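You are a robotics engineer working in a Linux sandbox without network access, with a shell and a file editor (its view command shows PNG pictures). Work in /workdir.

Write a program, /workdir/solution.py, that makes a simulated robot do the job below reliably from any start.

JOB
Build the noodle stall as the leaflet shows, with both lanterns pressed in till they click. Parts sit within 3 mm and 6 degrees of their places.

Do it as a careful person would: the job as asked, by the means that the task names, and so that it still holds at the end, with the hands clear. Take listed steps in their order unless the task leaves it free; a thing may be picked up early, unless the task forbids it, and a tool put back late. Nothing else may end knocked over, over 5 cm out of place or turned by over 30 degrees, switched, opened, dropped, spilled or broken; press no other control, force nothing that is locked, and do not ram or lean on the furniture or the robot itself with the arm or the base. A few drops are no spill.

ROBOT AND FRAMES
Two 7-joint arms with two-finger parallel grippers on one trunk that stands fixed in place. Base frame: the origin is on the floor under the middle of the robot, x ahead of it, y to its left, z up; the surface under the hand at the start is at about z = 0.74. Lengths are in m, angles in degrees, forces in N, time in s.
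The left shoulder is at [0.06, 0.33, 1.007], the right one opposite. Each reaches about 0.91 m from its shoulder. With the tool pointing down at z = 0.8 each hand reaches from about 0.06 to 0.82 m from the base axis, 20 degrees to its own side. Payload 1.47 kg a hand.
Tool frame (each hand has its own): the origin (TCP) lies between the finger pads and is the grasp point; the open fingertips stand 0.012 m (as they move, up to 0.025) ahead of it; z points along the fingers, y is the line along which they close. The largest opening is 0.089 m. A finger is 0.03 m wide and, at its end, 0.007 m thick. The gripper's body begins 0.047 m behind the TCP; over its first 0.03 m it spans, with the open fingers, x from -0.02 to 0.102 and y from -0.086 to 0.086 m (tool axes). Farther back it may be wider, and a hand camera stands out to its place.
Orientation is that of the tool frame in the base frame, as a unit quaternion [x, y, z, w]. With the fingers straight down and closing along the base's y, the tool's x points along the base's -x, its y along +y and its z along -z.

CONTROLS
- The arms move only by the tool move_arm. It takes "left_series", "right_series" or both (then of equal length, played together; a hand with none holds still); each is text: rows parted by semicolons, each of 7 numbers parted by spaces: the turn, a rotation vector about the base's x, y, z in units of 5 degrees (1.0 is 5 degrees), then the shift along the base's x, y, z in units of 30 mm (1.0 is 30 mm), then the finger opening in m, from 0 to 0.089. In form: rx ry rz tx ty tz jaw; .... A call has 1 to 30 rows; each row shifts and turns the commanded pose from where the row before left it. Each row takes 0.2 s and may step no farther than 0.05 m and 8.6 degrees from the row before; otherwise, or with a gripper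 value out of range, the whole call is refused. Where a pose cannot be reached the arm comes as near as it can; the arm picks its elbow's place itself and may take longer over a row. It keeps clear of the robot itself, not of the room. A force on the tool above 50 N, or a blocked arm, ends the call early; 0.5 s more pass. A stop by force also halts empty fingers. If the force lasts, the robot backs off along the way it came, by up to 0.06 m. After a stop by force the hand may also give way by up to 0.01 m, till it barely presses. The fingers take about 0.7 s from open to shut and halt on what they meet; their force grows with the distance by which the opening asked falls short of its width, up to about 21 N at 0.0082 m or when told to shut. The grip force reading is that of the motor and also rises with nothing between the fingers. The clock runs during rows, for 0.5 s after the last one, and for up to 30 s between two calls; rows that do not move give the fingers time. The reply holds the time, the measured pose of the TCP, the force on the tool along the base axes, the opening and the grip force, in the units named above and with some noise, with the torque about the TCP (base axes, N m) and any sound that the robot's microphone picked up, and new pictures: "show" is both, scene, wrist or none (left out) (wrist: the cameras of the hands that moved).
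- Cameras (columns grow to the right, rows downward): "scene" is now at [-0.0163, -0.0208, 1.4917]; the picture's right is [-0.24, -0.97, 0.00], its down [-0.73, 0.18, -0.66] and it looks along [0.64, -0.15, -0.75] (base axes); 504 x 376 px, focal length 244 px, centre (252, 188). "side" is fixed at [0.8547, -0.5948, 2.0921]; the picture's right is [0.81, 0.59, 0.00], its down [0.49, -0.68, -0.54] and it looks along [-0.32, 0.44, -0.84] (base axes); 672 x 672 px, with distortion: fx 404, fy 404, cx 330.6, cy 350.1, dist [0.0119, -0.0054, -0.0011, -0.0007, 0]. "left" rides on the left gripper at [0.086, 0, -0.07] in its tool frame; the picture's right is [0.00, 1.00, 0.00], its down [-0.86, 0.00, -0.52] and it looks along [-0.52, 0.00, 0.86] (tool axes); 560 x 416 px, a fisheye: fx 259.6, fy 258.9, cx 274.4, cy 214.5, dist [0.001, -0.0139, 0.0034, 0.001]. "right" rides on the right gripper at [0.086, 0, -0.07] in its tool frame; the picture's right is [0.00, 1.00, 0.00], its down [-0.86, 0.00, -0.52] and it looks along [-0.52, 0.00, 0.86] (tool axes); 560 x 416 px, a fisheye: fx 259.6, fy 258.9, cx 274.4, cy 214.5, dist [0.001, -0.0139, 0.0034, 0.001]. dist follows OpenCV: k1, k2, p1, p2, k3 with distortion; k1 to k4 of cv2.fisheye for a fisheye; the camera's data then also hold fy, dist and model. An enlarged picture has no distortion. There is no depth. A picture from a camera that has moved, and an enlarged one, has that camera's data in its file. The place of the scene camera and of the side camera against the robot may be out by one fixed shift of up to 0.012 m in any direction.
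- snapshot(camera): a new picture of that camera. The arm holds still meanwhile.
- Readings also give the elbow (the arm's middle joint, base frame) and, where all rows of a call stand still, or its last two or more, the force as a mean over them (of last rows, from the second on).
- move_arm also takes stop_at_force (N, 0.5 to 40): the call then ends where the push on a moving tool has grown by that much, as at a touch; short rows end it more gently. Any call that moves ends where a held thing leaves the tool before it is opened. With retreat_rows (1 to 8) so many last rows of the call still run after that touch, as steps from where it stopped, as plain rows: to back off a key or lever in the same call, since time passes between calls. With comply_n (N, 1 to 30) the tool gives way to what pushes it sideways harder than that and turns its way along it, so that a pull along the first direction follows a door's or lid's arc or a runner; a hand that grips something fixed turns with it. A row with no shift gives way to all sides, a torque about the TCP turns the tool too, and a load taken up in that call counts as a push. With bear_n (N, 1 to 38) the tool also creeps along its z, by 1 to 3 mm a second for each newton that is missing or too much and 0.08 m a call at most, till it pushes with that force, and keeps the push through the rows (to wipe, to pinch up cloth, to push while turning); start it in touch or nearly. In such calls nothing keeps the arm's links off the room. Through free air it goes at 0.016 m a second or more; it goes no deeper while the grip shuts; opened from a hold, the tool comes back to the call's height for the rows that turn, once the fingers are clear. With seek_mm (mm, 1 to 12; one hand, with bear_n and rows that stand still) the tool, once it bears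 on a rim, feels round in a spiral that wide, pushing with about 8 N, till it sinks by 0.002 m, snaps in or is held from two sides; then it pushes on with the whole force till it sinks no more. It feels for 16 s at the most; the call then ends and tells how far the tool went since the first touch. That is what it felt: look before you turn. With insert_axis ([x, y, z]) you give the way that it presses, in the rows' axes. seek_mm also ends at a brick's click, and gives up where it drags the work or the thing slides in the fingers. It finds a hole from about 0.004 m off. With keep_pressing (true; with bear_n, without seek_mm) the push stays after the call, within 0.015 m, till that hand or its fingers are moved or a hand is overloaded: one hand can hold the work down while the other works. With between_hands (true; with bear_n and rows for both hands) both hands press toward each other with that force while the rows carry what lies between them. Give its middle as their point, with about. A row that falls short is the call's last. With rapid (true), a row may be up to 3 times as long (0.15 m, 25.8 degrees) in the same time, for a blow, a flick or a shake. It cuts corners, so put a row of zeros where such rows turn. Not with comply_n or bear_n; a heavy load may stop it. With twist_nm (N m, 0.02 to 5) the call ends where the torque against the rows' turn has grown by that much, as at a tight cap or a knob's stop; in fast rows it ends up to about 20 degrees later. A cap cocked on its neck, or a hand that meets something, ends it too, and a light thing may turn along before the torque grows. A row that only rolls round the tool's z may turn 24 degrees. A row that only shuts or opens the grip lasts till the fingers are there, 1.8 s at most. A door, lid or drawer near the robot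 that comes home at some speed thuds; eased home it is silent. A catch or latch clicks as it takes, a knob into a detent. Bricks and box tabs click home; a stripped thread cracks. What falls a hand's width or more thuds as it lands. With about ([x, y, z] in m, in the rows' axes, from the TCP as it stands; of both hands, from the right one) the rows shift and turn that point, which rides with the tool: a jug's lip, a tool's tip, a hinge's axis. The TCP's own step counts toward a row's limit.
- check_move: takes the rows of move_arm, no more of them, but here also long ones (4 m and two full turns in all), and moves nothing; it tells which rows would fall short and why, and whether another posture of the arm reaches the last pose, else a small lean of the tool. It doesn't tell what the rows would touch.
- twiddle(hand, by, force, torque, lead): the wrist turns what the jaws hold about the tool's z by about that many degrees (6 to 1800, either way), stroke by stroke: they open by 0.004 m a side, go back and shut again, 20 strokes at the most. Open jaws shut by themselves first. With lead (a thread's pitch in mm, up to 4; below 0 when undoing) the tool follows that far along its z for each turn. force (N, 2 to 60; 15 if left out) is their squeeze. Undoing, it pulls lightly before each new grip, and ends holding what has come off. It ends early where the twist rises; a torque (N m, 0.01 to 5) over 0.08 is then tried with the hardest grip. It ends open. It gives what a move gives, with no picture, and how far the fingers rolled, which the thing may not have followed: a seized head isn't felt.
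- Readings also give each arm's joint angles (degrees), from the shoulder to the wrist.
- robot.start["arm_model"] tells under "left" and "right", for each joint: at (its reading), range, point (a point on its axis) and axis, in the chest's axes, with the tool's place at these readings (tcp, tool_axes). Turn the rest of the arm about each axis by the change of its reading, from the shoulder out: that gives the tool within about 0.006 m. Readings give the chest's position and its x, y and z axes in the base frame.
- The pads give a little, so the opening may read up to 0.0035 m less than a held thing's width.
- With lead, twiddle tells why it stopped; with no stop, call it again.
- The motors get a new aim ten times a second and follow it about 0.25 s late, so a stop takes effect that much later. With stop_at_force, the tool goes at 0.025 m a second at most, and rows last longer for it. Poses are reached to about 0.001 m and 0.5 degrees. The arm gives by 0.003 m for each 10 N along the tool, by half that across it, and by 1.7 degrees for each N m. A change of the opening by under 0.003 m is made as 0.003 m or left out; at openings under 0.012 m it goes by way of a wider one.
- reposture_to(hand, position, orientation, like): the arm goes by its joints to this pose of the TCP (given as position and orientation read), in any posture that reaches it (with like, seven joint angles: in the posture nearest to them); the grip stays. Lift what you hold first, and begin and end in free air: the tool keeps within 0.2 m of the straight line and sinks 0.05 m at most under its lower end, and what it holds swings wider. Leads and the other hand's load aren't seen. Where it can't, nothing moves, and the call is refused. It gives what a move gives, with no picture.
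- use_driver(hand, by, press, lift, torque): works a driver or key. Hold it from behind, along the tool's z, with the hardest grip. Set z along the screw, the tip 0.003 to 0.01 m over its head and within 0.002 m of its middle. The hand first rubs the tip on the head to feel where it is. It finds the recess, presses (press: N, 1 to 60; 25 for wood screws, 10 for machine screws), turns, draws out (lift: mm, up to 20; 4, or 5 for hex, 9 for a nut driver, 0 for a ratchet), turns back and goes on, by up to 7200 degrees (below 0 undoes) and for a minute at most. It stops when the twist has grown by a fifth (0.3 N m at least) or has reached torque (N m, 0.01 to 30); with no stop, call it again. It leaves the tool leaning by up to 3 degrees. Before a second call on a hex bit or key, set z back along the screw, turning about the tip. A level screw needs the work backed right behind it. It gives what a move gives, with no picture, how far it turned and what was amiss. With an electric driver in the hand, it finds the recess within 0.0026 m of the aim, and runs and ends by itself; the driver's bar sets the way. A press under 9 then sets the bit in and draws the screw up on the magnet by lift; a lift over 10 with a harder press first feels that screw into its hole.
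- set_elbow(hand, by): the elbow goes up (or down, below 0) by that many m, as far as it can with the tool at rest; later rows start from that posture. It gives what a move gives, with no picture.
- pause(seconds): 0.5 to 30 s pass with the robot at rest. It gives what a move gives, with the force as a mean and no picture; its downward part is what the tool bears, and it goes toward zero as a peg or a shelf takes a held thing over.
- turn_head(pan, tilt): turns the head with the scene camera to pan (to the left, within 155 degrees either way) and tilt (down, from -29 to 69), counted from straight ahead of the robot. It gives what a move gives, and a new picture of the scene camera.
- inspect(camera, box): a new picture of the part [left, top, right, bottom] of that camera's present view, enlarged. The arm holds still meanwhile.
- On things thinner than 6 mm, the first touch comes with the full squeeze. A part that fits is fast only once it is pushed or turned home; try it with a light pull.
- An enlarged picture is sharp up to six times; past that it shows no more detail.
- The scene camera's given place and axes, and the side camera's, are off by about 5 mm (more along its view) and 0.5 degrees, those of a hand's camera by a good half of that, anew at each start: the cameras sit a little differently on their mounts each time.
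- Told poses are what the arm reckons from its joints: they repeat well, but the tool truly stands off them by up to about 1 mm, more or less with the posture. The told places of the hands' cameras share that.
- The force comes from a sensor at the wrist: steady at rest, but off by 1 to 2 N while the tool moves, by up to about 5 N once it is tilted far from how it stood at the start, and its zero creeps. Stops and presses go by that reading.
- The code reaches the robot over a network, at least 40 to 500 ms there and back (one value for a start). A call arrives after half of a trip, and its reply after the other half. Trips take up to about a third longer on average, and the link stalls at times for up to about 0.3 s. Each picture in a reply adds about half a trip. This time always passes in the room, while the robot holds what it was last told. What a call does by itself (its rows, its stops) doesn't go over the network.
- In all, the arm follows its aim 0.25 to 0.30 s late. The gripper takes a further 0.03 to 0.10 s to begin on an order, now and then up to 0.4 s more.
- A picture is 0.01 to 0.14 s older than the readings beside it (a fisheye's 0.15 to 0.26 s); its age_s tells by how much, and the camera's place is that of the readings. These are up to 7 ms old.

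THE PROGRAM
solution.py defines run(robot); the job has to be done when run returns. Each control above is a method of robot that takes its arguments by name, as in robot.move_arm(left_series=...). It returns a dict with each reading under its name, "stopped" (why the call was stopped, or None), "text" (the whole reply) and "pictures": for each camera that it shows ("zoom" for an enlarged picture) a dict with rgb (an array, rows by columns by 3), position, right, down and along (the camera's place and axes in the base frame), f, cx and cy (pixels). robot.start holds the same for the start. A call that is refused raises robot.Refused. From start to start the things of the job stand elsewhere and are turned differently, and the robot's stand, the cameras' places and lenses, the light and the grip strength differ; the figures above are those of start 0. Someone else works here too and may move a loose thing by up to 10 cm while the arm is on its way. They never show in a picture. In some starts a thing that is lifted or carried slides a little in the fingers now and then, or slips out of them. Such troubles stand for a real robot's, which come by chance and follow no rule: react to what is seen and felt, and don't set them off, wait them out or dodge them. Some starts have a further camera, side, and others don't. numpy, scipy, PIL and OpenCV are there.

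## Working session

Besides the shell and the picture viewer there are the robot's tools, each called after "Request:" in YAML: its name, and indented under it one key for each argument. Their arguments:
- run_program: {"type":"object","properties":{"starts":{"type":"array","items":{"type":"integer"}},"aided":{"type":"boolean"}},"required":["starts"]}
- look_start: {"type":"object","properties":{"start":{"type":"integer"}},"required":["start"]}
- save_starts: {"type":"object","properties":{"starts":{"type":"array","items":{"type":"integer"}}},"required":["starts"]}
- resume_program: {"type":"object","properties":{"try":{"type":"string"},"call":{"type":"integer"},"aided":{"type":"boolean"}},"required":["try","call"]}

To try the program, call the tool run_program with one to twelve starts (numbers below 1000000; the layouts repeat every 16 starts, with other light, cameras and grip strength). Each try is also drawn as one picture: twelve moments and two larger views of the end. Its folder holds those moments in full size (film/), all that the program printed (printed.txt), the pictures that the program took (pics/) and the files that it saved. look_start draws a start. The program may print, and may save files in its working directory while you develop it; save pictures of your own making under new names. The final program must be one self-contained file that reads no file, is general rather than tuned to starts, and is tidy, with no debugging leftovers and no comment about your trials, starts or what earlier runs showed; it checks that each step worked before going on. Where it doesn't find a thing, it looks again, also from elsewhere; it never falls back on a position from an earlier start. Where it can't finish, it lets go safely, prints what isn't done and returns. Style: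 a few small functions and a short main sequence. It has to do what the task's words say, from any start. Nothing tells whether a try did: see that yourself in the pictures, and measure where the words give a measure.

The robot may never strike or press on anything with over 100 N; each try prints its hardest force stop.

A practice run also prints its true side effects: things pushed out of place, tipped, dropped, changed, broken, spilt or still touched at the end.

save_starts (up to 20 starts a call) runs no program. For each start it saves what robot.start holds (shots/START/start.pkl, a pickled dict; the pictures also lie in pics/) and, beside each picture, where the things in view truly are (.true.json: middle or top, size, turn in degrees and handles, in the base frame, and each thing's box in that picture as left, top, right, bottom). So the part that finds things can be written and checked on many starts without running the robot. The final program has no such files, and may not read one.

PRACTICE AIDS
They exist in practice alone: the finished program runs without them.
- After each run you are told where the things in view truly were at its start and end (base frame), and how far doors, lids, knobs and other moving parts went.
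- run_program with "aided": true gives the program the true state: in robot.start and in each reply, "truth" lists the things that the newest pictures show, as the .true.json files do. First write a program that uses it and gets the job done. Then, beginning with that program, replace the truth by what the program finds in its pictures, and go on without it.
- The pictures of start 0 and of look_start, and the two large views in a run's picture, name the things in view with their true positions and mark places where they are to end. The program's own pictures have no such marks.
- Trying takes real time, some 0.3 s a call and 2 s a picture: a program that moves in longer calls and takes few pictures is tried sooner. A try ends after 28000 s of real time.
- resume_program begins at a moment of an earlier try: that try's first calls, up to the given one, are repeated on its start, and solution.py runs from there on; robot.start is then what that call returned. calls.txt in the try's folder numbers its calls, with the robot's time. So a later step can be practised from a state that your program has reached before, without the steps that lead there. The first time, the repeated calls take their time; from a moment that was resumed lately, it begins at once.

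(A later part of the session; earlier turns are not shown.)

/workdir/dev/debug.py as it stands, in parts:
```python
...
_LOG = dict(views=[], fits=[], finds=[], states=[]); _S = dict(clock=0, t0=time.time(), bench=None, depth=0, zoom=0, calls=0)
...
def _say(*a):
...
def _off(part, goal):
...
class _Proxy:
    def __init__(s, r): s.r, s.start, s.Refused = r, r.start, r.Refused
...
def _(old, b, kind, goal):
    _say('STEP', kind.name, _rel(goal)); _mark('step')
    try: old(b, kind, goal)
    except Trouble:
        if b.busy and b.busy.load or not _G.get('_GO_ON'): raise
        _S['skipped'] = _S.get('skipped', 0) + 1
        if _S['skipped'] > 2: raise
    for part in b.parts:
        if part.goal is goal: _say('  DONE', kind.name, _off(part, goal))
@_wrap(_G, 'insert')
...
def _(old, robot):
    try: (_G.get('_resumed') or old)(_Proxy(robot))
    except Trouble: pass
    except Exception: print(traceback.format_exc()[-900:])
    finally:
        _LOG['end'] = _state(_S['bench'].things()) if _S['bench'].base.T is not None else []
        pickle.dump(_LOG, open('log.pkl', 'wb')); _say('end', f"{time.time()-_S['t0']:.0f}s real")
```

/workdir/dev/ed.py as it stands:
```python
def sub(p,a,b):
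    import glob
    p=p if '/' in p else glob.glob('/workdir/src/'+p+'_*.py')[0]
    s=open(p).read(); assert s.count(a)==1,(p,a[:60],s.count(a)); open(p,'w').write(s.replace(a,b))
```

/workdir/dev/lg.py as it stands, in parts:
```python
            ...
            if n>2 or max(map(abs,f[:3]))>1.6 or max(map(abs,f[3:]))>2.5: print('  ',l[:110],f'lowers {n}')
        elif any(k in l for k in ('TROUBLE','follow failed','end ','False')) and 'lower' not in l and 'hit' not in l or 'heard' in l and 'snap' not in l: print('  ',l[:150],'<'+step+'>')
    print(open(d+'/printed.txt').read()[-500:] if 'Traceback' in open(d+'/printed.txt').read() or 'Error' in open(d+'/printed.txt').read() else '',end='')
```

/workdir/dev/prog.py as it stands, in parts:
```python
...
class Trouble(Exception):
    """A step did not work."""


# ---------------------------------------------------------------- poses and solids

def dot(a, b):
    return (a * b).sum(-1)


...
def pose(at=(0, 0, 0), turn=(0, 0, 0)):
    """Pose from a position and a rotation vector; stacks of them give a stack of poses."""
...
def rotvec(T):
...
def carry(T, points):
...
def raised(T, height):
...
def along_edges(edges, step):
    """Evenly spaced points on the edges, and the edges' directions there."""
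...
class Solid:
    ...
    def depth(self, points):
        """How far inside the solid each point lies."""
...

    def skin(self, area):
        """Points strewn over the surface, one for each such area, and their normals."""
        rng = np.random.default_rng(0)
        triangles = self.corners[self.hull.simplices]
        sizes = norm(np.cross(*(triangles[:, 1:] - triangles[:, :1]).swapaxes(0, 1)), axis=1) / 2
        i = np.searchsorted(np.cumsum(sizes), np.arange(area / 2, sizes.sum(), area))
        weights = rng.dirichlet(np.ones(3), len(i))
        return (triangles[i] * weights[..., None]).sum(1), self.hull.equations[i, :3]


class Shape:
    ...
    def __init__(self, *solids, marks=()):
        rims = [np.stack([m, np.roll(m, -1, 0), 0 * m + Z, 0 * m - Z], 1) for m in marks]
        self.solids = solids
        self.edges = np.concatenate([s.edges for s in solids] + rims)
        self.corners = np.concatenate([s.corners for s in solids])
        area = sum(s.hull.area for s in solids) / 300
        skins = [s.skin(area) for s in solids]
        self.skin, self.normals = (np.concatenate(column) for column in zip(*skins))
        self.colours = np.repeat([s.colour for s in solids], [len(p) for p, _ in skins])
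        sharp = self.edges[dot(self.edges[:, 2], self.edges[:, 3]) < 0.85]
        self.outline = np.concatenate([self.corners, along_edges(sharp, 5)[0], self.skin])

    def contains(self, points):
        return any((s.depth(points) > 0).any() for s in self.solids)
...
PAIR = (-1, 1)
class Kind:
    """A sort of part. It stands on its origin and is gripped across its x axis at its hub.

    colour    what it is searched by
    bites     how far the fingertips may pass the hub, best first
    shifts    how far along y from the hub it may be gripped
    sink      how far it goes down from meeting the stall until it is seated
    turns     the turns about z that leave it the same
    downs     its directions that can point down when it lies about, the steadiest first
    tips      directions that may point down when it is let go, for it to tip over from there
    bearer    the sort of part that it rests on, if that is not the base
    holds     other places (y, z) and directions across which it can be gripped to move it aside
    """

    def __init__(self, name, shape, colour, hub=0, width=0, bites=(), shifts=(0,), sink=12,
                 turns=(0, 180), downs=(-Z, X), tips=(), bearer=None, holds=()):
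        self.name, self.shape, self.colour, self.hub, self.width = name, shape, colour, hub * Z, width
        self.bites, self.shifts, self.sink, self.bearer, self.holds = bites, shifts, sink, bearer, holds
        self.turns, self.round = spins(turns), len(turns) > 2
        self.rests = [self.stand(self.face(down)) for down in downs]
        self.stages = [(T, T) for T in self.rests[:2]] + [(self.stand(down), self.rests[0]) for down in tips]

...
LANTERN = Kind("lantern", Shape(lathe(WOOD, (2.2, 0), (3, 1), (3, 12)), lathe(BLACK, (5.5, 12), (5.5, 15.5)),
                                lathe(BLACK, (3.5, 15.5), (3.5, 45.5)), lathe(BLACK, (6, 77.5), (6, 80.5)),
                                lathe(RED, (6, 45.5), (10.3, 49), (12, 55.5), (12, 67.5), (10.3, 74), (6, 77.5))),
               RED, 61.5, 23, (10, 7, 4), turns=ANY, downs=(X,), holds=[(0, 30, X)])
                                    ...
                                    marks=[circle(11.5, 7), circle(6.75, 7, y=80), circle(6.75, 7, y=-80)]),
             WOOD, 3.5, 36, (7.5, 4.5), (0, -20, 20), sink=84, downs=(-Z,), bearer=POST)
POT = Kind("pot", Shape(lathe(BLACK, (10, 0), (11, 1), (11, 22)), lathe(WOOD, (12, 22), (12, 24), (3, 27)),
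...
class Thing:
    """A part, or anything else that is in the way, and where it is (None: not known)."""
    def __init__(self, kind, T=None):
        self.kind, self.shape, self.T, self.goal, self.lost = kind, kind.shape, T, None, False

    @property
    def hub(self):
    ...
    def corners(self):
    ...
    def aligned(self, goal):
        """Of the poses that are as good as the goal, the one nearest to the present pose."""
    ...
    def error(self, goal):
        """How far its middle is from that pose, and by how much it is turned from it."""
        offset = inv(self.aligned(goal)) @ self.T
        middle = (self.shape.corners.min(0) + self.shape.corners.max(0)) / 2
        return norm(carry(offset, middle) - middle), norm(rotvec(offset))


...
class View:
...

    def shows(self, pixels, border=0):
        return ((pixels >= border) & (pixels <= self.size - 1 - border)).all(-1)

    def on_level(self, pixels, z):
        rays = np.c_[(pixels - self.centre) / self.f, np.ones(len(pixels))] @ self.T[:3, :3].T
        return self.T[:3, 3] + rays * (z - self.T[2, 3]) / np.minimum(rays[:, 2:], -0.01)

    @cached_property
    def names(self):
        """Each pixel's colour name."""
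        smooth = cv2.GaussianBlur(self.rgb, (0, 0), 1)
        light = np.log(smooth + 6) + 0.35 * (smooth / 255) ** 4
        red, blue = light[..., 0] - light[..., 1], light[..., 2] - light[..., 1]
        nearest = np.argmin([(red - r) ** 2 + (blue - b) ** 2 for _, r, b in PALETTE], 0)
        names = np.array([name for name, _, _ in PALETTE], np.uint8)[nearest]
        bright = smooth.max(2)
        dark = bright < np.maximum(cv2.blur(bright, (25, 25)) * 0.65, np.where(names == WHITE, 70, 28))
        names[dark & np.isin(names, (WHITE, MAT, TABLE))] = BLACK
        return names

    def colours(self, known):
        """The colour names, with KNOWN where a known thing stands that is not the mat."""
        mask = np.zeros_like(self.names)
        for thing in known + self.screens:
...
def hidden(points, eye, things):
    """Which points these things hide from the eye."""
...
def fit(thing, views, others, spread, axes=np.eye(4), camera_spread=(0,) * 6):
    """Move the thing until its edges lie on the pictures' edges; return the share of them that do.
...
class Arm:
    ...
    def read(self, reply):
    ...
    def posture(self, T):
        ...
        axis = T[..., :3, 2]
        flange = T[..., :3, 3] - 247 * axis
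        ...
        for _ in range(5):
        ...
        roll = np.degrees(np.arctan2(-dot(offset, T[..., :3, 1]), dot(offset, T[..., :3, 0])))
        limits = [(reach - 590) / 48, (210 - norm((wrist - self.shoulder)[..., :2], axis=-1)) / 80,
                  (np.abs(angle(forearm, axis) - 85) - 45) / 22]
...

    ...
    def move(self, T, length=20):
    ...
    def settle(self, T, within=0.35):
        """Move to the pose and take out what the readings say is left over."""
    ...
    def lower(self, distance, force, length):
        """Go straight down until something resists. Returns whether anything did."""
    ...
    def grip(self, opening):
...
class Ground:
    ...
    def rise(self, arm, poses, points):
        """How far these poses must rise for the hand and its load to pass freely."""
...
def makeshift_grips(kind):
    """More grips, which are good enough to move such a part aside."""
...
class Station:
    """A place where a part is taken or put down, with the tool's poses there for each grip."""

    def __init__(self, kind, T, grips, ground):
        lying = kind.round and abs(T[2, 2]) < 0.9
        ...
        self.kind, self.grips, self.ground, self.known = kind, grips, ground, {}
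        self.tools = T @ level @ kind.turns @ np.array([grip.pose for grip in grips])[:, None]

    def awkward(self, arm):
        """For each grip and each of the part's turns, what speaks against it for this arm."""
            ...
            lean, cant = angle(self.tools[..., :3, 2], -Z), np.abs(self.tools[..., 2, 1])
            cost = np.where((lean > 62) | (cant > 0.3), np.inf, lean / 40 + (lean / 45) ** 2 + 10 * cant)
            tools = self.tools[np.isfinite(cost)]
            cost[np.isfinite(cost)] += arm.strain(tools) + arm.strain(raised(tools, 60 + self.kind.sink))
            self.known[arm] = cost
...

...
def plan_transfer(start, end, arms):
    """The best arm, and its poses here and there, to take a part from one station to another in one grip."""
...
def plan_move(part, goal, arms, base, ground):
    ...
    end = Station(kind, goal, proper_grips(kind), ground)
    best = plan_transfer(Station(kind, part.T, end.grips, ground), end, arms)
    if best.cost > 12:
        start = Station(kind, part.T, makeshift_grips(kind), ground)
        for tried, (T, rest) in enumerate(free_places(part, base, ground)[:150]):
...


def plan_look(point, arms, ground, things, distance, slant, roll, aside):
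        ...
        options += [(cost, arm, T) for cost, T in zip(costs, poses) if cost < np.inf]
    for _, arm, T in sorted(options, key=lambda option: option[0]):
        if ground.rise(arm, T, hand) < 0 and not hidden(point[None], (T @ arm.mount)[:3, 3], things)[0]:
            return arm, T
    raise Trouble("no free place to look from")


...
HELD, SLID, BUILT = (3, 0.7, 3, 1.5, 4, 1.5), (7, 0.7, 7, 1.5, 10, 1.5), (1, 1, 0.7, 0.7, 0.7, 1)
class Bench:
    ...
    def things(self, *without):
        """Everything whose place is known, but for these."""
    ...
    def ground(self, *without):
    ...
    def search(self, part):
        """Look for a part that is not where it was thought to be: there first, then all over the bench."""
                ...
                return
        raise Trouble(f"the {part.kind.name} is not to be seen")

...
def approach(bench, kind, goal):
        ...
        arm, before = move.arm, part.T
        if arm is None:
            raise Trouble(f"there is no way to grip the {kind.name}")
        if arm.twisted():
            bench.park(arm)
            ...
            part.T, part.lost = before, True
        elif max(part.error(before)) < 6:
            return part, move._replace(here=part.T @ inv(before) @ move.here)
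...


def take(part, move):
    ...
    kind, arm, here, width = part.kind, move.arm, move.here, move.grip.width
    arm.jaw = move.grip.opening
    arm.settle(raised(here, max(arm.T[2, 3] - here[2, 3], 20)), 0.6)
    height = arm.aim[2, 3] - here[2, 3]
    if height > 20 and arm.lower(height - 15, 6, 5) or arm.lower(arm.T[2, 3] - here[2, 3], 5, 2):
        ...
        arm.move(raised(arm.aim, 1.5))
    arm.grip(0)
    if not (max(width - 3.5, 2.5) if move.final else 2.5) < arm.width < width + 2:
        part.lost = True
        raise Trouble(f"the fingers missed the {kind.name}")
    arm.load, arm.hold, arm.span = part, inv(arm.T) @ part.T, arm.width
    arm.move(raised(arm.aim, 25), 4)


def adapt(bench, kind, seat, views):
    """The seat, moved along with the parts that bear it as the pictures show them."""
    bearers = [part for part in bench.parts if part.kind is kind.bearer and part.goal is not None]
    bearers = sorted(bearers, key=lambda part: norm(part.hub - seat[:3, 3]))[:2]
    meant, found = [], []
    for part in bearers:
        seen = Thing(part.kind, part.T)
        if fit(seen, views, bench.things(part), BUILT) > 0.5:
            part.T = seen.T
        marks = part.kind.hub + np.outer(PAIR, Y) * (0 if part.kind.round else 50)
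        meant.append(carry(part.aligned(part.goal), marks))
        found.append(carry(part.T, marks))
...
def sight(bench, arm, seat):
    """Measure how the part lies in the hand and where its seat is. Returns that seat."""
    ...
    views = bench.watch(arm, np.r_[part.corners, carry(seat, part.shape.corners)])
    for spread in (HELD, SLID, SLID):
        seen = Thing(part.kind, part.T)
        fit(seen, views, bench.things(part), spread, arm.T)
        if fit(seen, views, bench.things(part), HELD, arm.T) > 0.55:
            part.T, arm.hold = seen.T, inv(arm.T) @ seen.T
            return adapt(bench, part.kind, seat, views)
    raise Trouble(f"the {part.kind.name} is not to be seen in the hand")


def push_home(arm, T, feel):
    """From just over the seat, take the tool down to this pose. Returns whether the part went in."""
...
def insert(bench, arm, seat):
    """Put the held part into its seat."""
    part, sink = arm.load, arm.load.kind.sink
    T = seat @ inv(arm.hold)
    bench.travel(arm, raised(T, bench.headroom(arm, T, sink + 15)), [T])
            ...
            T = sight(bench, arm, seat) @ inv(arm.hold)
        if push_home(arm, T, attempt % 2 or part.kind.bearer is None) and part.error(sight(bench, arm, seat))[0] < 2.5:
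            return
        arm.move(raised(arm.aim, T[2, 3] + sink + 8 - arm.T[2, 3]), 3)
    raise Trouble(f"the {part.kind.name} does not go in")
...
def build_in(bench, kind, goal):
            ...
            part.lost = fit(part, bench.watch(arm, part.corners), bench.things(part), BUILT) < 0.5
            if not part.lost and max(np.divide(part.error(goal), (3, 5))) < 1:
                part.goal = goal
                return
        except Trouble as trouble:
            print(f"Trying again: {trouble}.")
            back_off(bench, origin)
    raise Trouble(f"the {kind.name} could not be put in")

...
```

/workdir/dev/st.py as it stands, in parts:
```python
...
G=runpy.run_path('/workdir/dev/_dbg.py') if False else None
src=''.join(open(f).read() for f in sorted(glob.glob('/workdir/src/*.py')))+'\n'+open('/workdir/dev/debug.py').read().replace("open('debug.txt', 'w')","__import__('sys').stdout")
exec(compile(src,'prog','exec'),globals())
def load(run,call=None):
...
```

View /workdir/v.png

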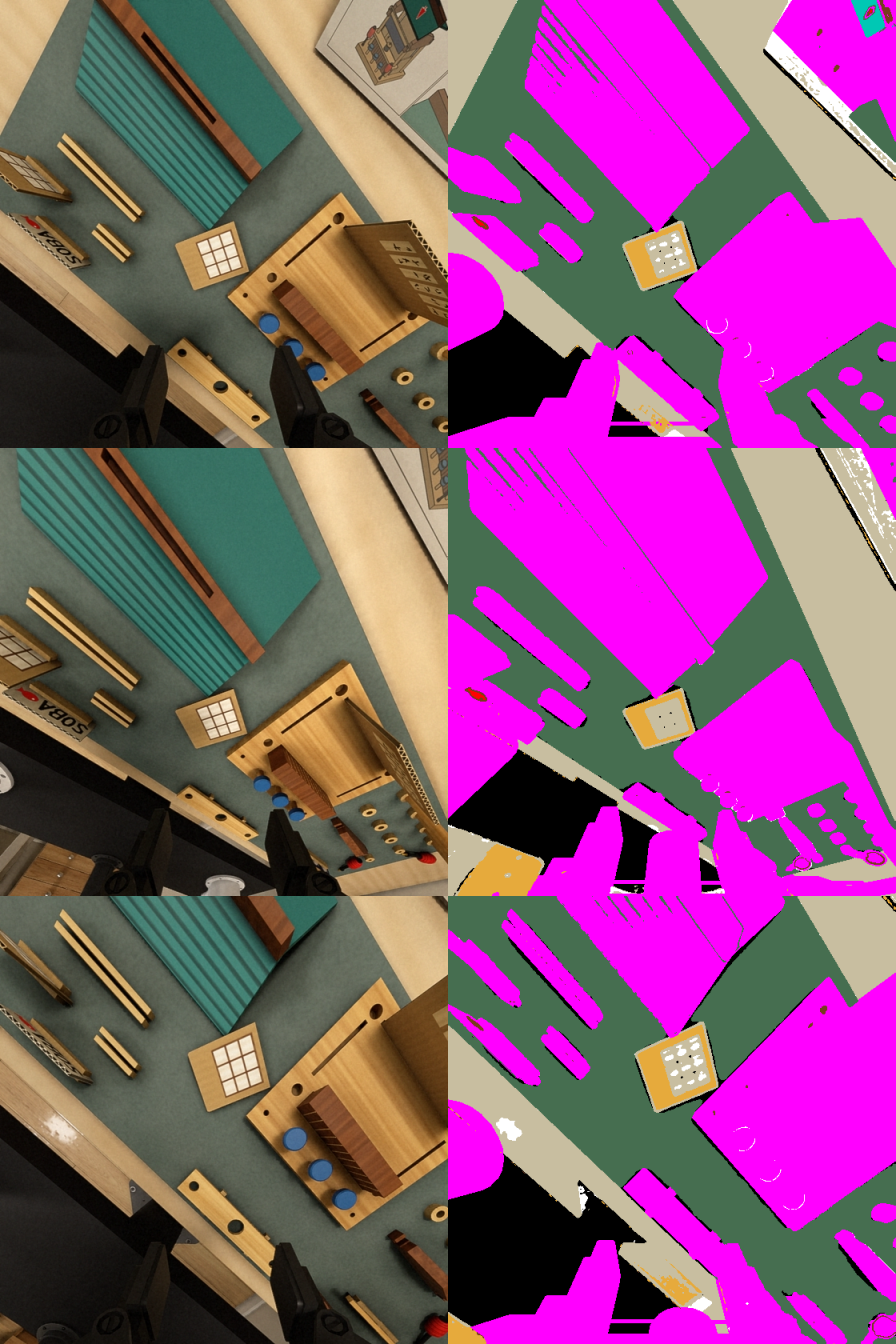

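```bash
cd /workdir/dev; python3 - <<'E'
from ed import sub
# dense outline
sub('a','''    def skin(self, area):''','''    def mesh(self, step):
        """Points all over the surface, about this far apart."""
        points = []
        for triangle in self.corners[self.hull.simplices]:
            count = int(2 * np.ptp(triangle, axis=0).max() / step) + 1
            a, b = np.array([ab for ab in product(range(count + 1), repeat=2) if sum(ab) <= count]).T / count
            points.append(np.c_[a, b, 1 - a - b] @ triangle)
        points = np.concatenate(points)
        return points[np.unique((points / step).round(), axis=0, return_index=True)[1]]

    def skin(self, area):''')
sub('a','''        sharp = self.edges[dot(self.edges[:, 2], self.edges[:, 3]) < 0.85]
        self.outline = np.concatenate([self.corners, along_edges(sharp, 5)[0], self.skin])

''','''
    @cached_property
    def outline(self):
        """Points on the corners, edges and faces, close enough together that no part can pass between them."""
        sharp = self.edges[dot(self.edges[:, 2], self.edges[:, 3]) < 0.85]
        points = np.concatenate([self.corners, along_edges(sharp, 5)[0], *(s.mesh(s.radius ** 0.5) for s in self.solids)])
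        return points[np.max([s.depth(points) for s in self.solids], 0) < 0.5]

''')
sub('d','limits = [(reach - 590) / 48, (210','limits = [(reach - 590) / 48, (310 - reach) / 48, (210')
sub('b','''    sink      how far it goes down from meeting the stall until it is seated
''','''    sink      how far it goes down from meeting the stall until it is threaded or seated
    slide     how far it slides down from there
''')
sub('b','shifts=(0,), sink=12,\n','shifts=(0,), sink=12, slide=0,\n')
sub('b','''        self.bites, self.shifts, self.sink, self.bearer, self.holds = bites, shifts, sink, bearer, holds
''','''        self.bites, self.shifts, self.holds = bites, shifts, holds
        self.sink, self.slide, self.bearer = sink, slide, bearer
''')
sub('b','sink=84,','sink=20, slide=64,')
sub('b','''        self.kind, self.shape, self.T, self.goal, self.lost = kind, kind.shape, T, None, False
''','''        self.kind, self.shape, self.T, self.goal, self.lost = kind, kind.shape, T, None, False
        self.failed_grips = []
''')
sub('b','''        return norm(carry(offset, middle) - middle), norm(rotvec(offset))
''','''        return carry(offset, middle) - middle, norm(rotvec(offset))

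    def sits(self, seat):
        """Whether it is down in that seat, as far as pictures can tell."""
        shift, turn = self.error(seat)
        return norm(shift[:2]) < 4 and abs(shift[2]) < 2.8 and turn < 5
''')
sub('e','''    def __init__(self, kind, T, grips, ground):''','''    def __init__(self, kind, T, grips, ground, shunned=()):''')
sub('e','''        self.tools = T @ level @ kind.turns @ np.array([grip.pose for grip in grips])[:, None]
''','''        self.tools = T @ level @ kind.turns @ np.array([grip.pose for grip in grips])[:, None]
        self.doubt = sum(8.0 * (dot(self.tools[..., :3, :3], tool[:3, :3]).sum(-1) > 2.8) for tool in shunned)
''')
sub('e','lean / 40 + (lean / 45) ** 2 + 10 * cant)','lean / 40 + (lean / 45) ** 2 + 10 * cant + self.doubt)')
sub('e','60 + self.kind.sink))','60 + self.kind.sink + self.kind.slide))')
sub('e','plan_transfer(Station(kind, part.T, end.grips, ground), end, arms)','plan_transfer(Station(kind, part.T, end.grips, ground, part.failed_grips), end, arms)')
sub('e','makeshift_grips(kind), ground)','makeshift_grips(kind), ground, part.failed_grips)')
sub('e','''    for _, arm, T in sorted(options, key=lambda option: option[0]):
        if ground.rise(arm, T, hand) < 0 and not hidden(point[None], (T @ arm.mount)[:3, 3], things)[0]:
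            return arm, T
''','''    for screens, (_, arm, T) in product((things, []), sorted(options, key=lambda option: option[0])[:1500]):
        if ground.rise(arm, T, hand) < 0 and not hidden(point[None], (T @ arm.mount)[:3, 3], screens)[0]:
            return arm, T
''')
sub('g','''        elif max(part.error(before)) < 6:''','''        elif max(map(norm, part.error(before))) < 6:''')
sub('g','''    arm.jaw = move.grip.opening
    arm.settle(''','''    arm.jaw = move.grip.opening
    part.failed_grips.append(here)
    arm.settle(''')
sub('g','''    arm.grip(0)
    if not''','''    offset = inv(arm.T) @ here
    if abs(offset[1, 3]) > 2.5:
        raise Trouble(f"the hand does not get to the {kind.name}")
    arm.grip(0)
    if not''')
sub('g','''    arm.load, arm.hold, arm.span = part, inv(arm.T) @ part.T, arm.width
''','''    part.failed_grips.clear()
    arm.load, arm.span = part, arm.width
    arm.hold = pose(offset[:3, 3] * (1, 0, 1), rotvec(offset) * Y) @ inv(here) @ part.T
''')
sub('g','''    bearers = [part for part in bench.parts if part.kind is kind.bearer and part.goal is not None]
    bearers = sorted(bearers, key=lambda part: norm(part.hub - seat[:3, 3]))[:2]
    meant, found = [], []
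    for part in bearers:
        seen = Thing(part.kind, part.T)
        if fit(seen, views, bench.things(part), BUILT) > 0.5:
            part.T = seen.T
        marks = part.kind.hub + np.outer(PAIR, Y) * (0 if part.kind.round else 50)
''','''    bearers = [part for part in bench.parts if part.kind is kind.bearer and part.goal is not None and part.kind.bearer]
    meant, found = [], []
    for part in bearers:
        seen = Thing(part.kind, part.T)
        if fit(seen, views, bench.things(part), BUILT) > 0.6 and seen.sits(part.goal):
            part.T = seen.T
        marks = part.kind.hub + np.outer(PAIR, 50 * Y)
''')
sub('g','''    for spread in (HELD, SLID, SLID):
        seen = Thing(part.kind, part.T)
        fit(seen, views, bench.things(part), spread, arm.T)
        if fit(seen, views, bench.things(part), HELD, arm.T) > 0.55:
            part.T, arm.hold = seen.T, inv(arm.T) @ seen.T
            return adapt(bench, part.kind, seat, views)
    raise Trouble(f"the {part.kind.name} is not to be seen in the hand")
''','''    best = (0.4, None)
    for doubt, spread in ((0, HELD), (0.04, SLID), (0.08, np.multiply(SLID, (2, 1, 2, 1, 2, 1)))):
        if best[0] < 0.75:
            seen = Thing(part.kind, part.T)
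            fit(seen, views, bench.things(part), spread, arm.T)
            best = max(best, (fit(seen, views, bench.things(part), HELD, arm.T) - doubt, seen.T), key=first)
    if best[1] is None:
        raise Trouble(f"the {part.kind.name} is not to be seen in the hand")
    part.T, arm.hold = best[1], inv(arm.T) @ best[1]
    return adapt(bench, part.kind, seat, views)
''')
sub('g','''    part, sink = arm.load, arm.load.kind.sink
    T = seat''','''    part, kind, sink = arm.load, arm.load.kind, arm.load.kind.sink
    seat = raised(seat, kind.slide)
    T = seat''')
sub('g','''        if push_home(arm, T, attempt % 2 or part.kind.bearer is None) and part.error(sight(bench, arm, seat))[0] < 2.5:
            return
''','''        if push_home(arm, T, attempt % 2 or not kind.bearer) and (kind is LANTERN or part.sits(sight(bench, arm, seat))):
            if kind.slide:
                arm.lower(kind.slide + 4, 6, 2)
            return
''')
sub('g','''            if not part.lost and max(np.divide(part.error(goal), (3, 5))) < 1:
                part.goal = goal
                return
''','''            if kind is LANTERN or not part.lost and part.sits(goal):
                part.T, part.goal, part.lost = part.T if kind.bearer else part.aligned(goal), goal, False
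                return
''')
sub('g','''        if arm is None:
            raise Trouble(f"there is no way to grip the {kind.name}")
''','''        if arm is None:
            raise DeadEnd(f"there is no way to grip the {kind.name}")
''')
sub('a','''    """A step did not work."""
''','''    """A step did not work."""


class DeadEnd(Exception):
    """Trying again will not help."""
''')
sub('g','raise Trouble(f"the {kind.name} could not be put in")','raise DeadEnd(f"the {kind.name} could not be put in")')
sub('f','raise Trouble(f"the {part.kind.name} is not to be seen")','raise DeadEnd(f"the {part.kind.name} is not to be seen")')
sub('a','''def dot(a, b):''','''def first(entry):
    return entry[0]


def dot(a, b):''')
sub('/workdir/dev/debug.py','''    except Trouble:
        if b.busy and b.busy.load or''','''    except DeadEnd as e:
        _say('  DEADEND', e); print('DEADEND', e)
        if b.busy and b.busy.load or''')
sub('/workdir/dev/debug.py','except Trouble: pass','except (Trouble, DeadEnd) as e: print("ENDED", e)')
sub('/workdir/dev/debug.py',"""    for part in b.parts:
        if part.goal is goal: _say('  DONE', kind.name, _off(part, goal))""","""    for part in b.parts:
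        if part.goal is goal: _say('  DONE', kind.name, _off(Thing(kind, _LOG['fits'][-1]['T']), goal))""")
sub('/workdir/dev/lg.py',"('TROUBLE','follow failed','end ','False')","('TROUBLE','DEADEND','REFUSED','follow failed','] end ')")
import re,glob
for f in glob.glob('/workdir/src/*.py'):
    s=open(f).read()
    print(f,[l.strip()[:80] for l in s.split('\n') if re.search(r'\bfirst\b',l) and '"""' not in l and 'key=first' not in l and '  first' != l[:7]])
E
```

```text
/workdir/src/g_job.py []
/workdir/src/b_kit.py ['bites     how far the fingertips may pass the hub, best first', 'downs     its directions that can point down when it lies about, the steadiest f']
/workdir/src/e_plan.py ['first, last = (pose(turn=-lean) @ pose(turn=rotvec(T)) for lean, T in zip(leans,', 'yaw, shift = rotvec(last @ inv(first))[2] + 360 * whole_turns, (end - start)[:3,', 'return pose(at, (1 - t) ** power * leans[0] + t ** power * leans[1]) @ spins(t[:', 'first = plan_transfer(start, Station(kind, raised(T, 3), start.grips, ground), a', 'best = min(best, first._replace(cost=cost + first.cost, final=False), key=lambda']
/workdir/src/a_geometry.py ['def first(entry):']
/workdir/src/c_vision.py ['first, second = (dot(edges[:, i], eye - edges[:, 0]) > 0 for i in (2, 3))', 'drawn = (first != second) | (first & (dot(edges[:, 2], edges[:, 3]) < 0.85))']
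/workdir/src/f_bench.py ['def calibrate(self, arm, first):', 'self.base.T = seen if first else self.base.T', 'if first:']
/workdir/src/d_arm.py ['for first in range(0, len(path), 29):', 'poses = path[first:first + 29]']
```

```bash
cd /workdir; wc -l src/*.py; cat src/a_geometry.py src/b_kit.py
```

```text
  184 src/a_geometry.py
  157 src/b_kit.py
  230 src/c_vision.py
  239 src/d_arm.py
  232 src/e_plan.py
  198 src/f_bench.py
  201 src/g_job.py
 1441 total
"""Build the noodle stall in the leaflet's order.

Every part has a model made of convex solids. Parts are found by their colours, measured by
fitting the model's edges to the hand cameras' pictures, and put in with guarded moves.
Lengths are in mm, angles in degrees, and poses are 4 x 4 matrices.
"""
from collections import namedtuple
from contextlib import suppress
from functools import cached_property, lru_cache
from itertools import cycle, product

import cv2
import numpy as np
from numpy.linalg import inv, norm
from scipy.spatial import ConvexHull
from scipy.spatial.transform import Rotation

X, Y, Z = np.eye(3)


class Trouble(Exception):
    """A step did not work."""


class DeadEnd(Exception):
    """Trying again will not help."""


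# ---------------------------------------------------------------- poses and solids

def first(entry):
    return entry[0]


def dot(a, b):
    return (a * b).sum(-1)


def unit(v):
    return v / np.maximum(norm(v, axis=-1, keepdims=True), 1e-9)


def pose(at=(0, 0, 0), turn=(0, 0, 0)):
    """Pose from a position and a rotation vector; stacks of them give a stack of poses."""
    at, turn = np.broadcast_arrays(np.asarray(at, float), np.asarray(turn, float))
    T = np.zeros(at.shape[:-1] + (4, 4))
    turns = Rotation.from_rotvec(turn.reshape(-1, 3).copy(), degrees=True)
    T[..., :3, :3] = turns.as_matrix().reshape(at.shape + (3,))
    T[..., :3, 3], T[..., 3, 3] = at, 1
    return T


def spins(angles):
    return pose(turn=np.multiply.outer(angles, Z))


def rotvec(T):
    return Rotation.from_matrix(T[..., :3, :3]).as_rotvec(degrees=True)


def angle(a, b):
    return np.degrees(np.arctan2(norm(np.cross(a, b), axis=-1), dot(a, b)))


def swing(a, b):
    """Rotation vector of the shortest turn from direction a to direction b."""
    return unit(np.cross(a, b) + 1e-7 * np.cross(a, X + 2 * Y)) * angle(a, b)[..., None]


def carry(T, points):
    moved = np.atleast_2d(points) @ np.swapaxes(T[..., :3, :3], -1, -2) + T[..., None, :3, 3]
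    return moved[..., 0, :] if np.ndim(points) == 1 else moved


def raised(T, height):
    return pose(np.multiply.outer(height, Z)) @ T


def along_edges(edges, step):
    """Evenly spaced points on the edges, and the edges' directions there."""
    ways = edges[:, 1] - edges[:, 0]
    ends = np.cumsum(norm(ways, axis=1))
    marks = np.arange(step / 2, ends[-1] if len(ends) else 0, step)
    i = np.searchsorted(ends, marks)
    return edges[i, 1] - unit(ways[i]) * (ends[i] - marks)[:, None], unit(ways[i])


class Solid:
    """A convex solid lofted through rings. An edge is two ends and two face normals."""

    def __init__(self, colour, *rings):
        v = np.array(rings, float)
        w = np.roll(v, -1, 1)
        sides = unit(np.cross((w - v)[:-1] + (w - v)[1:], np.diff(v + w, axis=0)))
        caps = unit(np.cross(v, w).sum(1))[:, None].repeat(v.shape[1], 1)
        faces = np.concatenate([-caps[:1], sides, caps[-1:]])
        around = np.stack([v, w, faces[:-1], faces[1:]], 2)
        lengthwise = np.stack([v[:-1], v[1:], sides, np.roll(sides, 1, 1)], 2)
        self.colour, self.corners = colour, v.reshape(-1, 3)
        self.edges = np.concatenate([around, lengthwise]).reshape(-1, 4, 3)
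        self.hull = ConvexHull(self.corners)
        self.planes = np.unique(self.hull.equations.round(5), axis=0)
        self.centre = self.corners.mean(0)
        self.radius = norm(self.corners - self.centre, axis=1).max()

    def depth(self, points):
        """How far inside the solid each point lies."""
        return -(points @ self.planes[:, :3].T + self.planes[:, 3]).max(-1)

    def hides(self, points, eye):
        outside = points @ self.planes[:, :3].T + self.planes[:, 3] + 0.3
        slope = (eye - points) @ self.planes[:, :3].T
        crossing = -outside / np.where(slope == 0, 1e-9, slope)
        return np.where(slope < 0, crossing, 0).max(1) < np.where(slope >= 0, crossing, 1).min(1)

    def mesh(self, step):
        """Points all over the surface, about this far apart."""
        points = []
        for triangle in self.corners[self.hull.simplices]:
            count = int(2 * np.ptp(triangle, axis=0).max() / step) + 1
            a, b = np.array([ab for ab in product(range(count + 1), repeat=2) if sum(ab) <= count]).T / count
            points.append(np.c_[a, b, 1 - a - b] @ triangle)
        points = np.concatenate(points)
        return points[np.unique((points / step).round(), axis=0, return_index=True)[1]]

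    def skin(self, area):
        """Points strewn over the surface, one for each such area, and their normals."""
        rng = np.random.default_rng(0)
        triangles = self.corners[self.hull.simplices]
        sizes = norm(np.cross(*(triangles[:, 1:] - triangles[:, :1]).swapaxes(0, 1)), axis=1) / 2
        i = np.searchsorted(np.cumsum(sizes), np.arange(area / 2, sizes.sum(), area))
        weights = rng.dirichlet(np.ones(3), len(i))
        return (triangles[i] * weights[..., None]).sum(1), self.hull.equations[i, :3]


class Shape:
    """Solids, with the outlines of holes (marks) in their top faces."""

    def __init__(self, *solids, marks=()):
        rims = [np.stack([m, np.roll(m, -1, 0), 0 * m + Z, 0 * m - Z], 1) for m in marks]
        self.solids = solids
        self.edges = np.concatenate([s.edges for s in solids] + rims)
        self.corners = np.concatenate([s.corners for s in solids])
        area = sum(s.hull.area for s in solids) / 300
        skins = [s.skin(area) for s in solids]
        self.skin, self.normals = (np.concatenate(column) for column in zip(*skins))
        self.colours = np.repeat([s.colour for s in solids], [len(p) for p, _ in skins])

    @cached_property
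    def outline(self):
        """Points on the corners, edges and faces, close enough together that no part can pass between them."""
        sharp = self.edges[dot(self.edges[:, 2], self.edges[:, 3]) < 0.85]
        points = np.concatenate([self.corners, along_edges(sharp, 5)[0], *(s.mesh(s.radius ** 0.5) for s in self.solids)])
        return points[np.max([s.depth(points) for s in self.solids], 0) < 0.5]

    def contains(self, points):
        return any((s.depth(points) > 0).any() for s in self.solids)


def circle(radius, z, x=0, y=0):
    a = np.radians(np.arange(0, 360, 15))
    return np.c_[np.cos(a), np.sin(a), 0 * a] * radius + (x, y, z)


def oblong(dx, dy, z, x=0, y=0):
    return np.array([(-1, -1, 0), (1, -1, 0), (1, 1, 0), (-1, 1, 0)]) * (dx / 2, dy / 2, 0) + (x, y, z)


def box(colour, dx, dy, bottom, top, x=0, y=0):
    return Solid(colour, oblong(dx, dy, bottom, x, y), oblong(dx, dy, top, x, y))


def lathe(colour, *profile, x=0, y=0):
    return Solid(colour, *(circle(radius, z, x, y) for radius, z in profile))


def sheet(colour, thickness, *outline):
    """A flat piece standing across x, from its outline in (y, z)."""
    return Solid(colour, *([(x, y, z) for y, z in outline] for x in (-thickness / 2, thickness / 2)))


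def beam(colour, length, *outline):
    """A piece lying along y, from its outline in (x, z)."""
    return Solid(colour, *([(x, y, z) for x, z in outline] for y in (length / 2, -length / 2)))


# ---------------------------------------------------------------- the kit

WOOD, BROWN, BLUE, RED, TEAL, BLACK, WHITE, MAT, TABLE, KNOWN = range(10)
MAT_TOP, TABLE_TOP = -18, -27
PAIR = (-1, 1)


class Kind:
    """A sort of part. It stands on its origin and is gripped across its x axis at its hub.

    colour    what it is searched by
    bites     how far the fingertips may pass the hub, best first
    shifts    how far along y from the hub it may be gripped
    sink      how far it goes down from meeting the stall until it is threaded or seated
    slide     how far it slides down from there
    turns     the turns about z that leave it the same
    downs     its directions that can point down when it lies about, the steadiest first
    tips      directions that may point down when it is let go, for it to tip over from there
    bearer    the sort of part that it rests on, if that is not the base
    holds     other places (y, z) and directions across which it can be gripped to move it aside
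    """

    def __init__(self, name, shape, colour, hub=0, width=0, bites=(), shifts=(0,), sink=12, slide=0,
                 turns=(0, 180), downs=(-Z, X), tips=(), bearer=None, holds=()):
        self.name, self.shape, self.colour, self.hub, self.width = name, shape, colour, hub * Z, width
        self.bites, self.shifts, self.holds = bites, shifts, holds
        self.sink, self.slide, self.bearer = sink, slide, bearer
        self.turns, self.round = spins(turns), len(turns) > 2
        self.rests = [self.stand(self.face(down)) for down in downs]
        self.stages = [(T, T) for T in self.rests[:2]] + [(self.stand(down), self.rests[0]) for down in tips]

    def face(self, down):
        """The normal of the side on which it comes to rest when that direction is turned down."""
        planes = ConvexHull(self.shape.corners).equations
        clearance = -(planes[:, :3] @ self.shape.skin.mean(0) + planes[:, 3])
        return planes[np.argmax(planes[:, :3] @ down / clearance), :3]

    def stand(self, down):
        """Its pose on a level floor at z = 0, with that direction down and the hub over the origin."""
        T = pose(turn=swing(down, -Z)) @ pose(-self.hub)
        return raised(T, -carry(T, self.shape.corners)[:, 2].min())


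def card(colour, length, height):
    y = length / 2
    return Shape(sheet(colour, 4, (2 - y, 0), (y - 2, 0), (y, 2), (y, height), (-y, height), (-y, 2)))


def rails(x, y, length, gap):
    return [box(WOOD, 6, length, MAT_TOP, MAT_TOP + 12.5, x + side * (gap + 6) / 2, y) for side in PAIR]


def bushing(x, y, radius):
    return lathe(WOOD, (radius, MAT_TOP), (radius, MAT_TOP + 12), x=x, y=y)


ANY = range(0, 360, 15)
STOOL = Kind("stool", Shape(lathe(WOOD, (4, 0), (5, 1), (5, 32)),
                            lathe(BLUE, (12, 32), (12, 40.4), (10.6, 42))),
             BLUE, 36.5, 24, (8, 5, 3), turns=ANY, downs=(X, Z, -Z), tips=[X + Z / 2],
             holds=[(0, 22, X), (0, 14, X), (0, 5, X)])
LANTERN = Kind("lantern", Shape(lathe(WOOD, (2.2, 0), (3, 1), (3, 12)), lathe(BLACK, (5.5, 12), (5.5, 15.5)),
                                lathe(BLACK, (3.5, 15.5), (3.5, 45.5)), lathe(BLACK, (6, 77.5), (6, 80.5)),
                                lathe(RED, (6, 45.5), (10.3, 49), (12, 55.5), (12, 67.5), (10.3, 74), (6, 77.5))),
               RED, 61.5, 23, (10, 7, 4), turns=ANY, downs=(X,), holds=[(0, 30, X)])
POST = Kind("post", Shape(lathe(WOOD, (4.5, 0), (6, 1.5), (6, 124)), lathe(WOOD, (3.5, 124), (3.5, 134), (1.9, 136))),
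            WOOD, 110, 12, (22, 10, 4), turns=ANY, downs=(X,), holds=[(0, 62, X), (0, 20, X)])
BLOCK = Kind("counter block", Shape(Solid(BROWN, oblong(19, 129, 0), oblong(22, 132, 1.5), oblong(22, 132, 52))),
             BROWN, 42, 22, (12, 6), (0, -15, 15))
PLANK = Kind("counter plank", Shape(box(WOOD, 36, 188, 0, 7),
                                    marks=[circle(11.5, 7), circle(6.75, 7, y=80), circle(6.75, 7, y=-80)]),
             WOOD, 3.5, 36, (7.5, 4.5), (0, -20, 20), sink=20, slide=64, downs=(-Z,), bearer=POST)
POT = Kind("pot", Shape(lathe(BLACK, (10, 0), (11, 1), (11, 22)), lathe(WOOD, (12, 22), (12, 24), (3, 27)),
                        lathe(WOOD, (3, 27), (3, 31))),
           (WOOD, BLACK), 22, 24, (10, 6, 3), sink=7, turns=ANY, bearer=PLANK)
GABLE = Kind("gable beam", Shape(sheet(BROWN, 14, (-54, 16), (54, 16), (54, 27.7), (0, 50.4), (-54, 27.7)),
                                 box(BROWN, 14, 112.4, 0, 16),
                                 *(box(BROWN, 14, 7.7, 0, 6, y=side * 60.05) for side in PAIR),
                                 *(box(BROWN, 14, 5.1, 0, 16, y=side * 66.45) for side in PAIR)),
             BROWN, 34, 14, (12, 6), (0, -12, 12), bearer=POST)
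CURTAIN = Kind("curtain", Shape(box(WOOD, 5.8, 186.5, 30, 42), box(BLUE, 2, 139, 0, 30)),
               WOOD, 36, 6, (9, 5), (0, -15, 15), sink=10, turns=(0,), downs=(X, -X), bearer=GABLE)
ROOF = Kind("roof", Shape(beam(TEAL, 200, (-72, 3.6), (-72, 0), (0, 30.2), (0, 33.8)),
                          beam(TEAL, 200, (0, 33.8), (0, 30.2), (72, 0), (72, 3.6)),
                          box(BROWN, 14, 200, 30.6, 49.3), marks=[oblong(4.5, 85.2, 49.3)]),
            TEAL, 42, 14, (8, 5, 2), (0, -20, 20), sink=18, turns=(0,), downs=(-Z,), bearer=GABLE)
MENU = Kind("menu wall", card(WOOD, 136, 108), WOOD, 98, 4, (15, 8), (0, -15, 15), turns=(0,), downs=(X, -X))
WINDOW = Kind("window wall", card(WOOD, 64, 78), WOOD, 68, 4, (15, 8), downs=(X,))
SIGN = Kind("sign", card(WHITE, 84, 42), WHITE, 32, 4, (12, 6), sink=9, turns=(0,), downs=(X, -X), bearer=ROOF)

# The base and the bench round it, measured from the middle of the four post holes.
PLATE = box(WOOD, 170, 200, MAT_TOP, 0, x=-20)
BASE = Kind("base", Shape(PLATE, marks=[
    *(circle(6.2, 0, x, y) for x in (-48, 48) for y in (-80, 80)),
    *(circle(5.2, 0, -87, y) for y in (-46, 0, 46)), *(circle(3.15, 0, -87, y) for y in (-86, 86)),
    *(oblong(65.1, 4.4, 0, 5, y) for y in (-80, 80)), oblong(4.4, 137.1, 0, 48), oblong(23.2, 133.2, 0, -48)]),
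    WOOD, turns=(0,), downs=(-Z,))
BENCH = Kind("bench", Shape(
    box(MAT, 327, 836, TABLE_TOP, MAT_TOP, x=-75.5),
    *(box(WOOD, 48, 8, MAT_TOP, -8, -210, y) for y in (-40, 50)),
    *rails(-163, -270, 111, 3), *rails(-115, 300, 110, 4.5), *rails(-211, 300, 68, 4.5),
    *rails(-163, 250, 50, 4.5), *rails(-163, 350, 50, 4.5),
    *(bushing(55, y, 12) for y in (-165, -225, -285, -345)), *(bushing(-5, y, 11) for y in (-165, -225, -285)),
    bushing(-5, -345, 9), bushing(-65, -345, 9),
    box(BLUE, 280, 270, TABLE_TOP, 80, 245, -490), box(WHITE, 1200, 100, TABLE_TOP, 2000, 0, -675)), MAT)
BASE_ON_MAT = Kind("base", Shape(PLATE, *(box(MAT, 170, 40, TABLE_TOP, MAT_TOP, -20, y) for y in (-125, 125))),
                   WOOD, turns=(0,), downs=(-Z,))
LEAFLET = Kind("leaflet", Shape(beam(WHITE, 420, (0, 0), (130, 0), (125.5, 269))), WHITE, turns=(0,), downs=(-Z,))

# What is packed: in a rack (x, y, z) or loose (None).
PACKED = [(ROOF, None), (BLOCK, None), *[(GABLE, None)] * 2, *[(LANTERN, None)] * 2, *[(STOOL, None)] * 3,
          (POT, None), (PLANK, (-210, 5, -8)), (CURTAIN, (-163, -270, MAT_TOP)), (MENU, (-115, 300, MAT_TOP)),
          (SIGN, (-211, 300, MAT_TOP)), *((WINDOW, (-163, y, MAT_TOP)) for y in (250, 350)),
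          *((POST, (55, y, MAT_TOP)) for y in (-165, -225, -285, -345))]

# The leaflet's steps: what goes where on the base.
STEPS = [(BLOCK, pose((-48, 0, -12))), *((STOOL, pose((-87, y, -12))) for y in (0, 46, -46)),
         (MENU, pose((48, 0, -12))), *((WINDOW, pose((5, y, -12), 90 * Z)) for y in (-80, 80)),
         *((POST, pose((x, y, -12))) for x in (48, -48) for y in (80, -80)),
         (PLANK, pose((-48, 0, 40))),
         (POT, pose((-48, 0, 40))), *((LANTERN, pose((-87, y, -12))) for y in (86, -86)),
         *((GABLE, pose((0, y, 112), 90 * Z)) for y in (80, -80)),
         (CURTAIN, pose((-60, 0, 88))), (ROOF, pose((0, 0, 133))), (SIGN, pose((0, 0, 173.3)))]


class Thing:
    """A part, or anything else that is in the way, and where it is (None: not known)."""

    def __init__(self, kind, T=None):
        self.kind, self.shape, self.T, self.goal, self.lost = kind, kind.shape, T, None, False
        self.failed_grips = []

    @property
    def hub(self):
        return carry(self.T, self.kind.hub)

    @property
    def corners(self):
        return carry(self.T, self.shape.corners)

    def aligned(self, goal):
        """Of the poses that are as good as the goal, the one nearest to the present pose."""
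        choices = goal @ (spins(np.arange(0, 360, 0.25)) if self.kind.round else self.kind.turns)
        return choices[np.argmin(norm(rotvec(inv(choices) @ self.T), axis=1))]

    def error(self, goal):
        """How far its middle is from that pose, and by how much it is turned from it."""
        offset = inv(self.aligned(goal)) @ self.T
        middle = (self.shape.corners.min(0) + self.shape.corners.max(0)) / 2
        return carry(offset, middle) - middle, norm(rotvec(offset))

    def sits(self, seat):
        """Whether it is down in that seat, as far as pictures can tell."""
        shift, turn = self.error(seat)
        return norm(shift[:2]) < 4 and abs(shift[2]) < 2.8 and turn < 5
```

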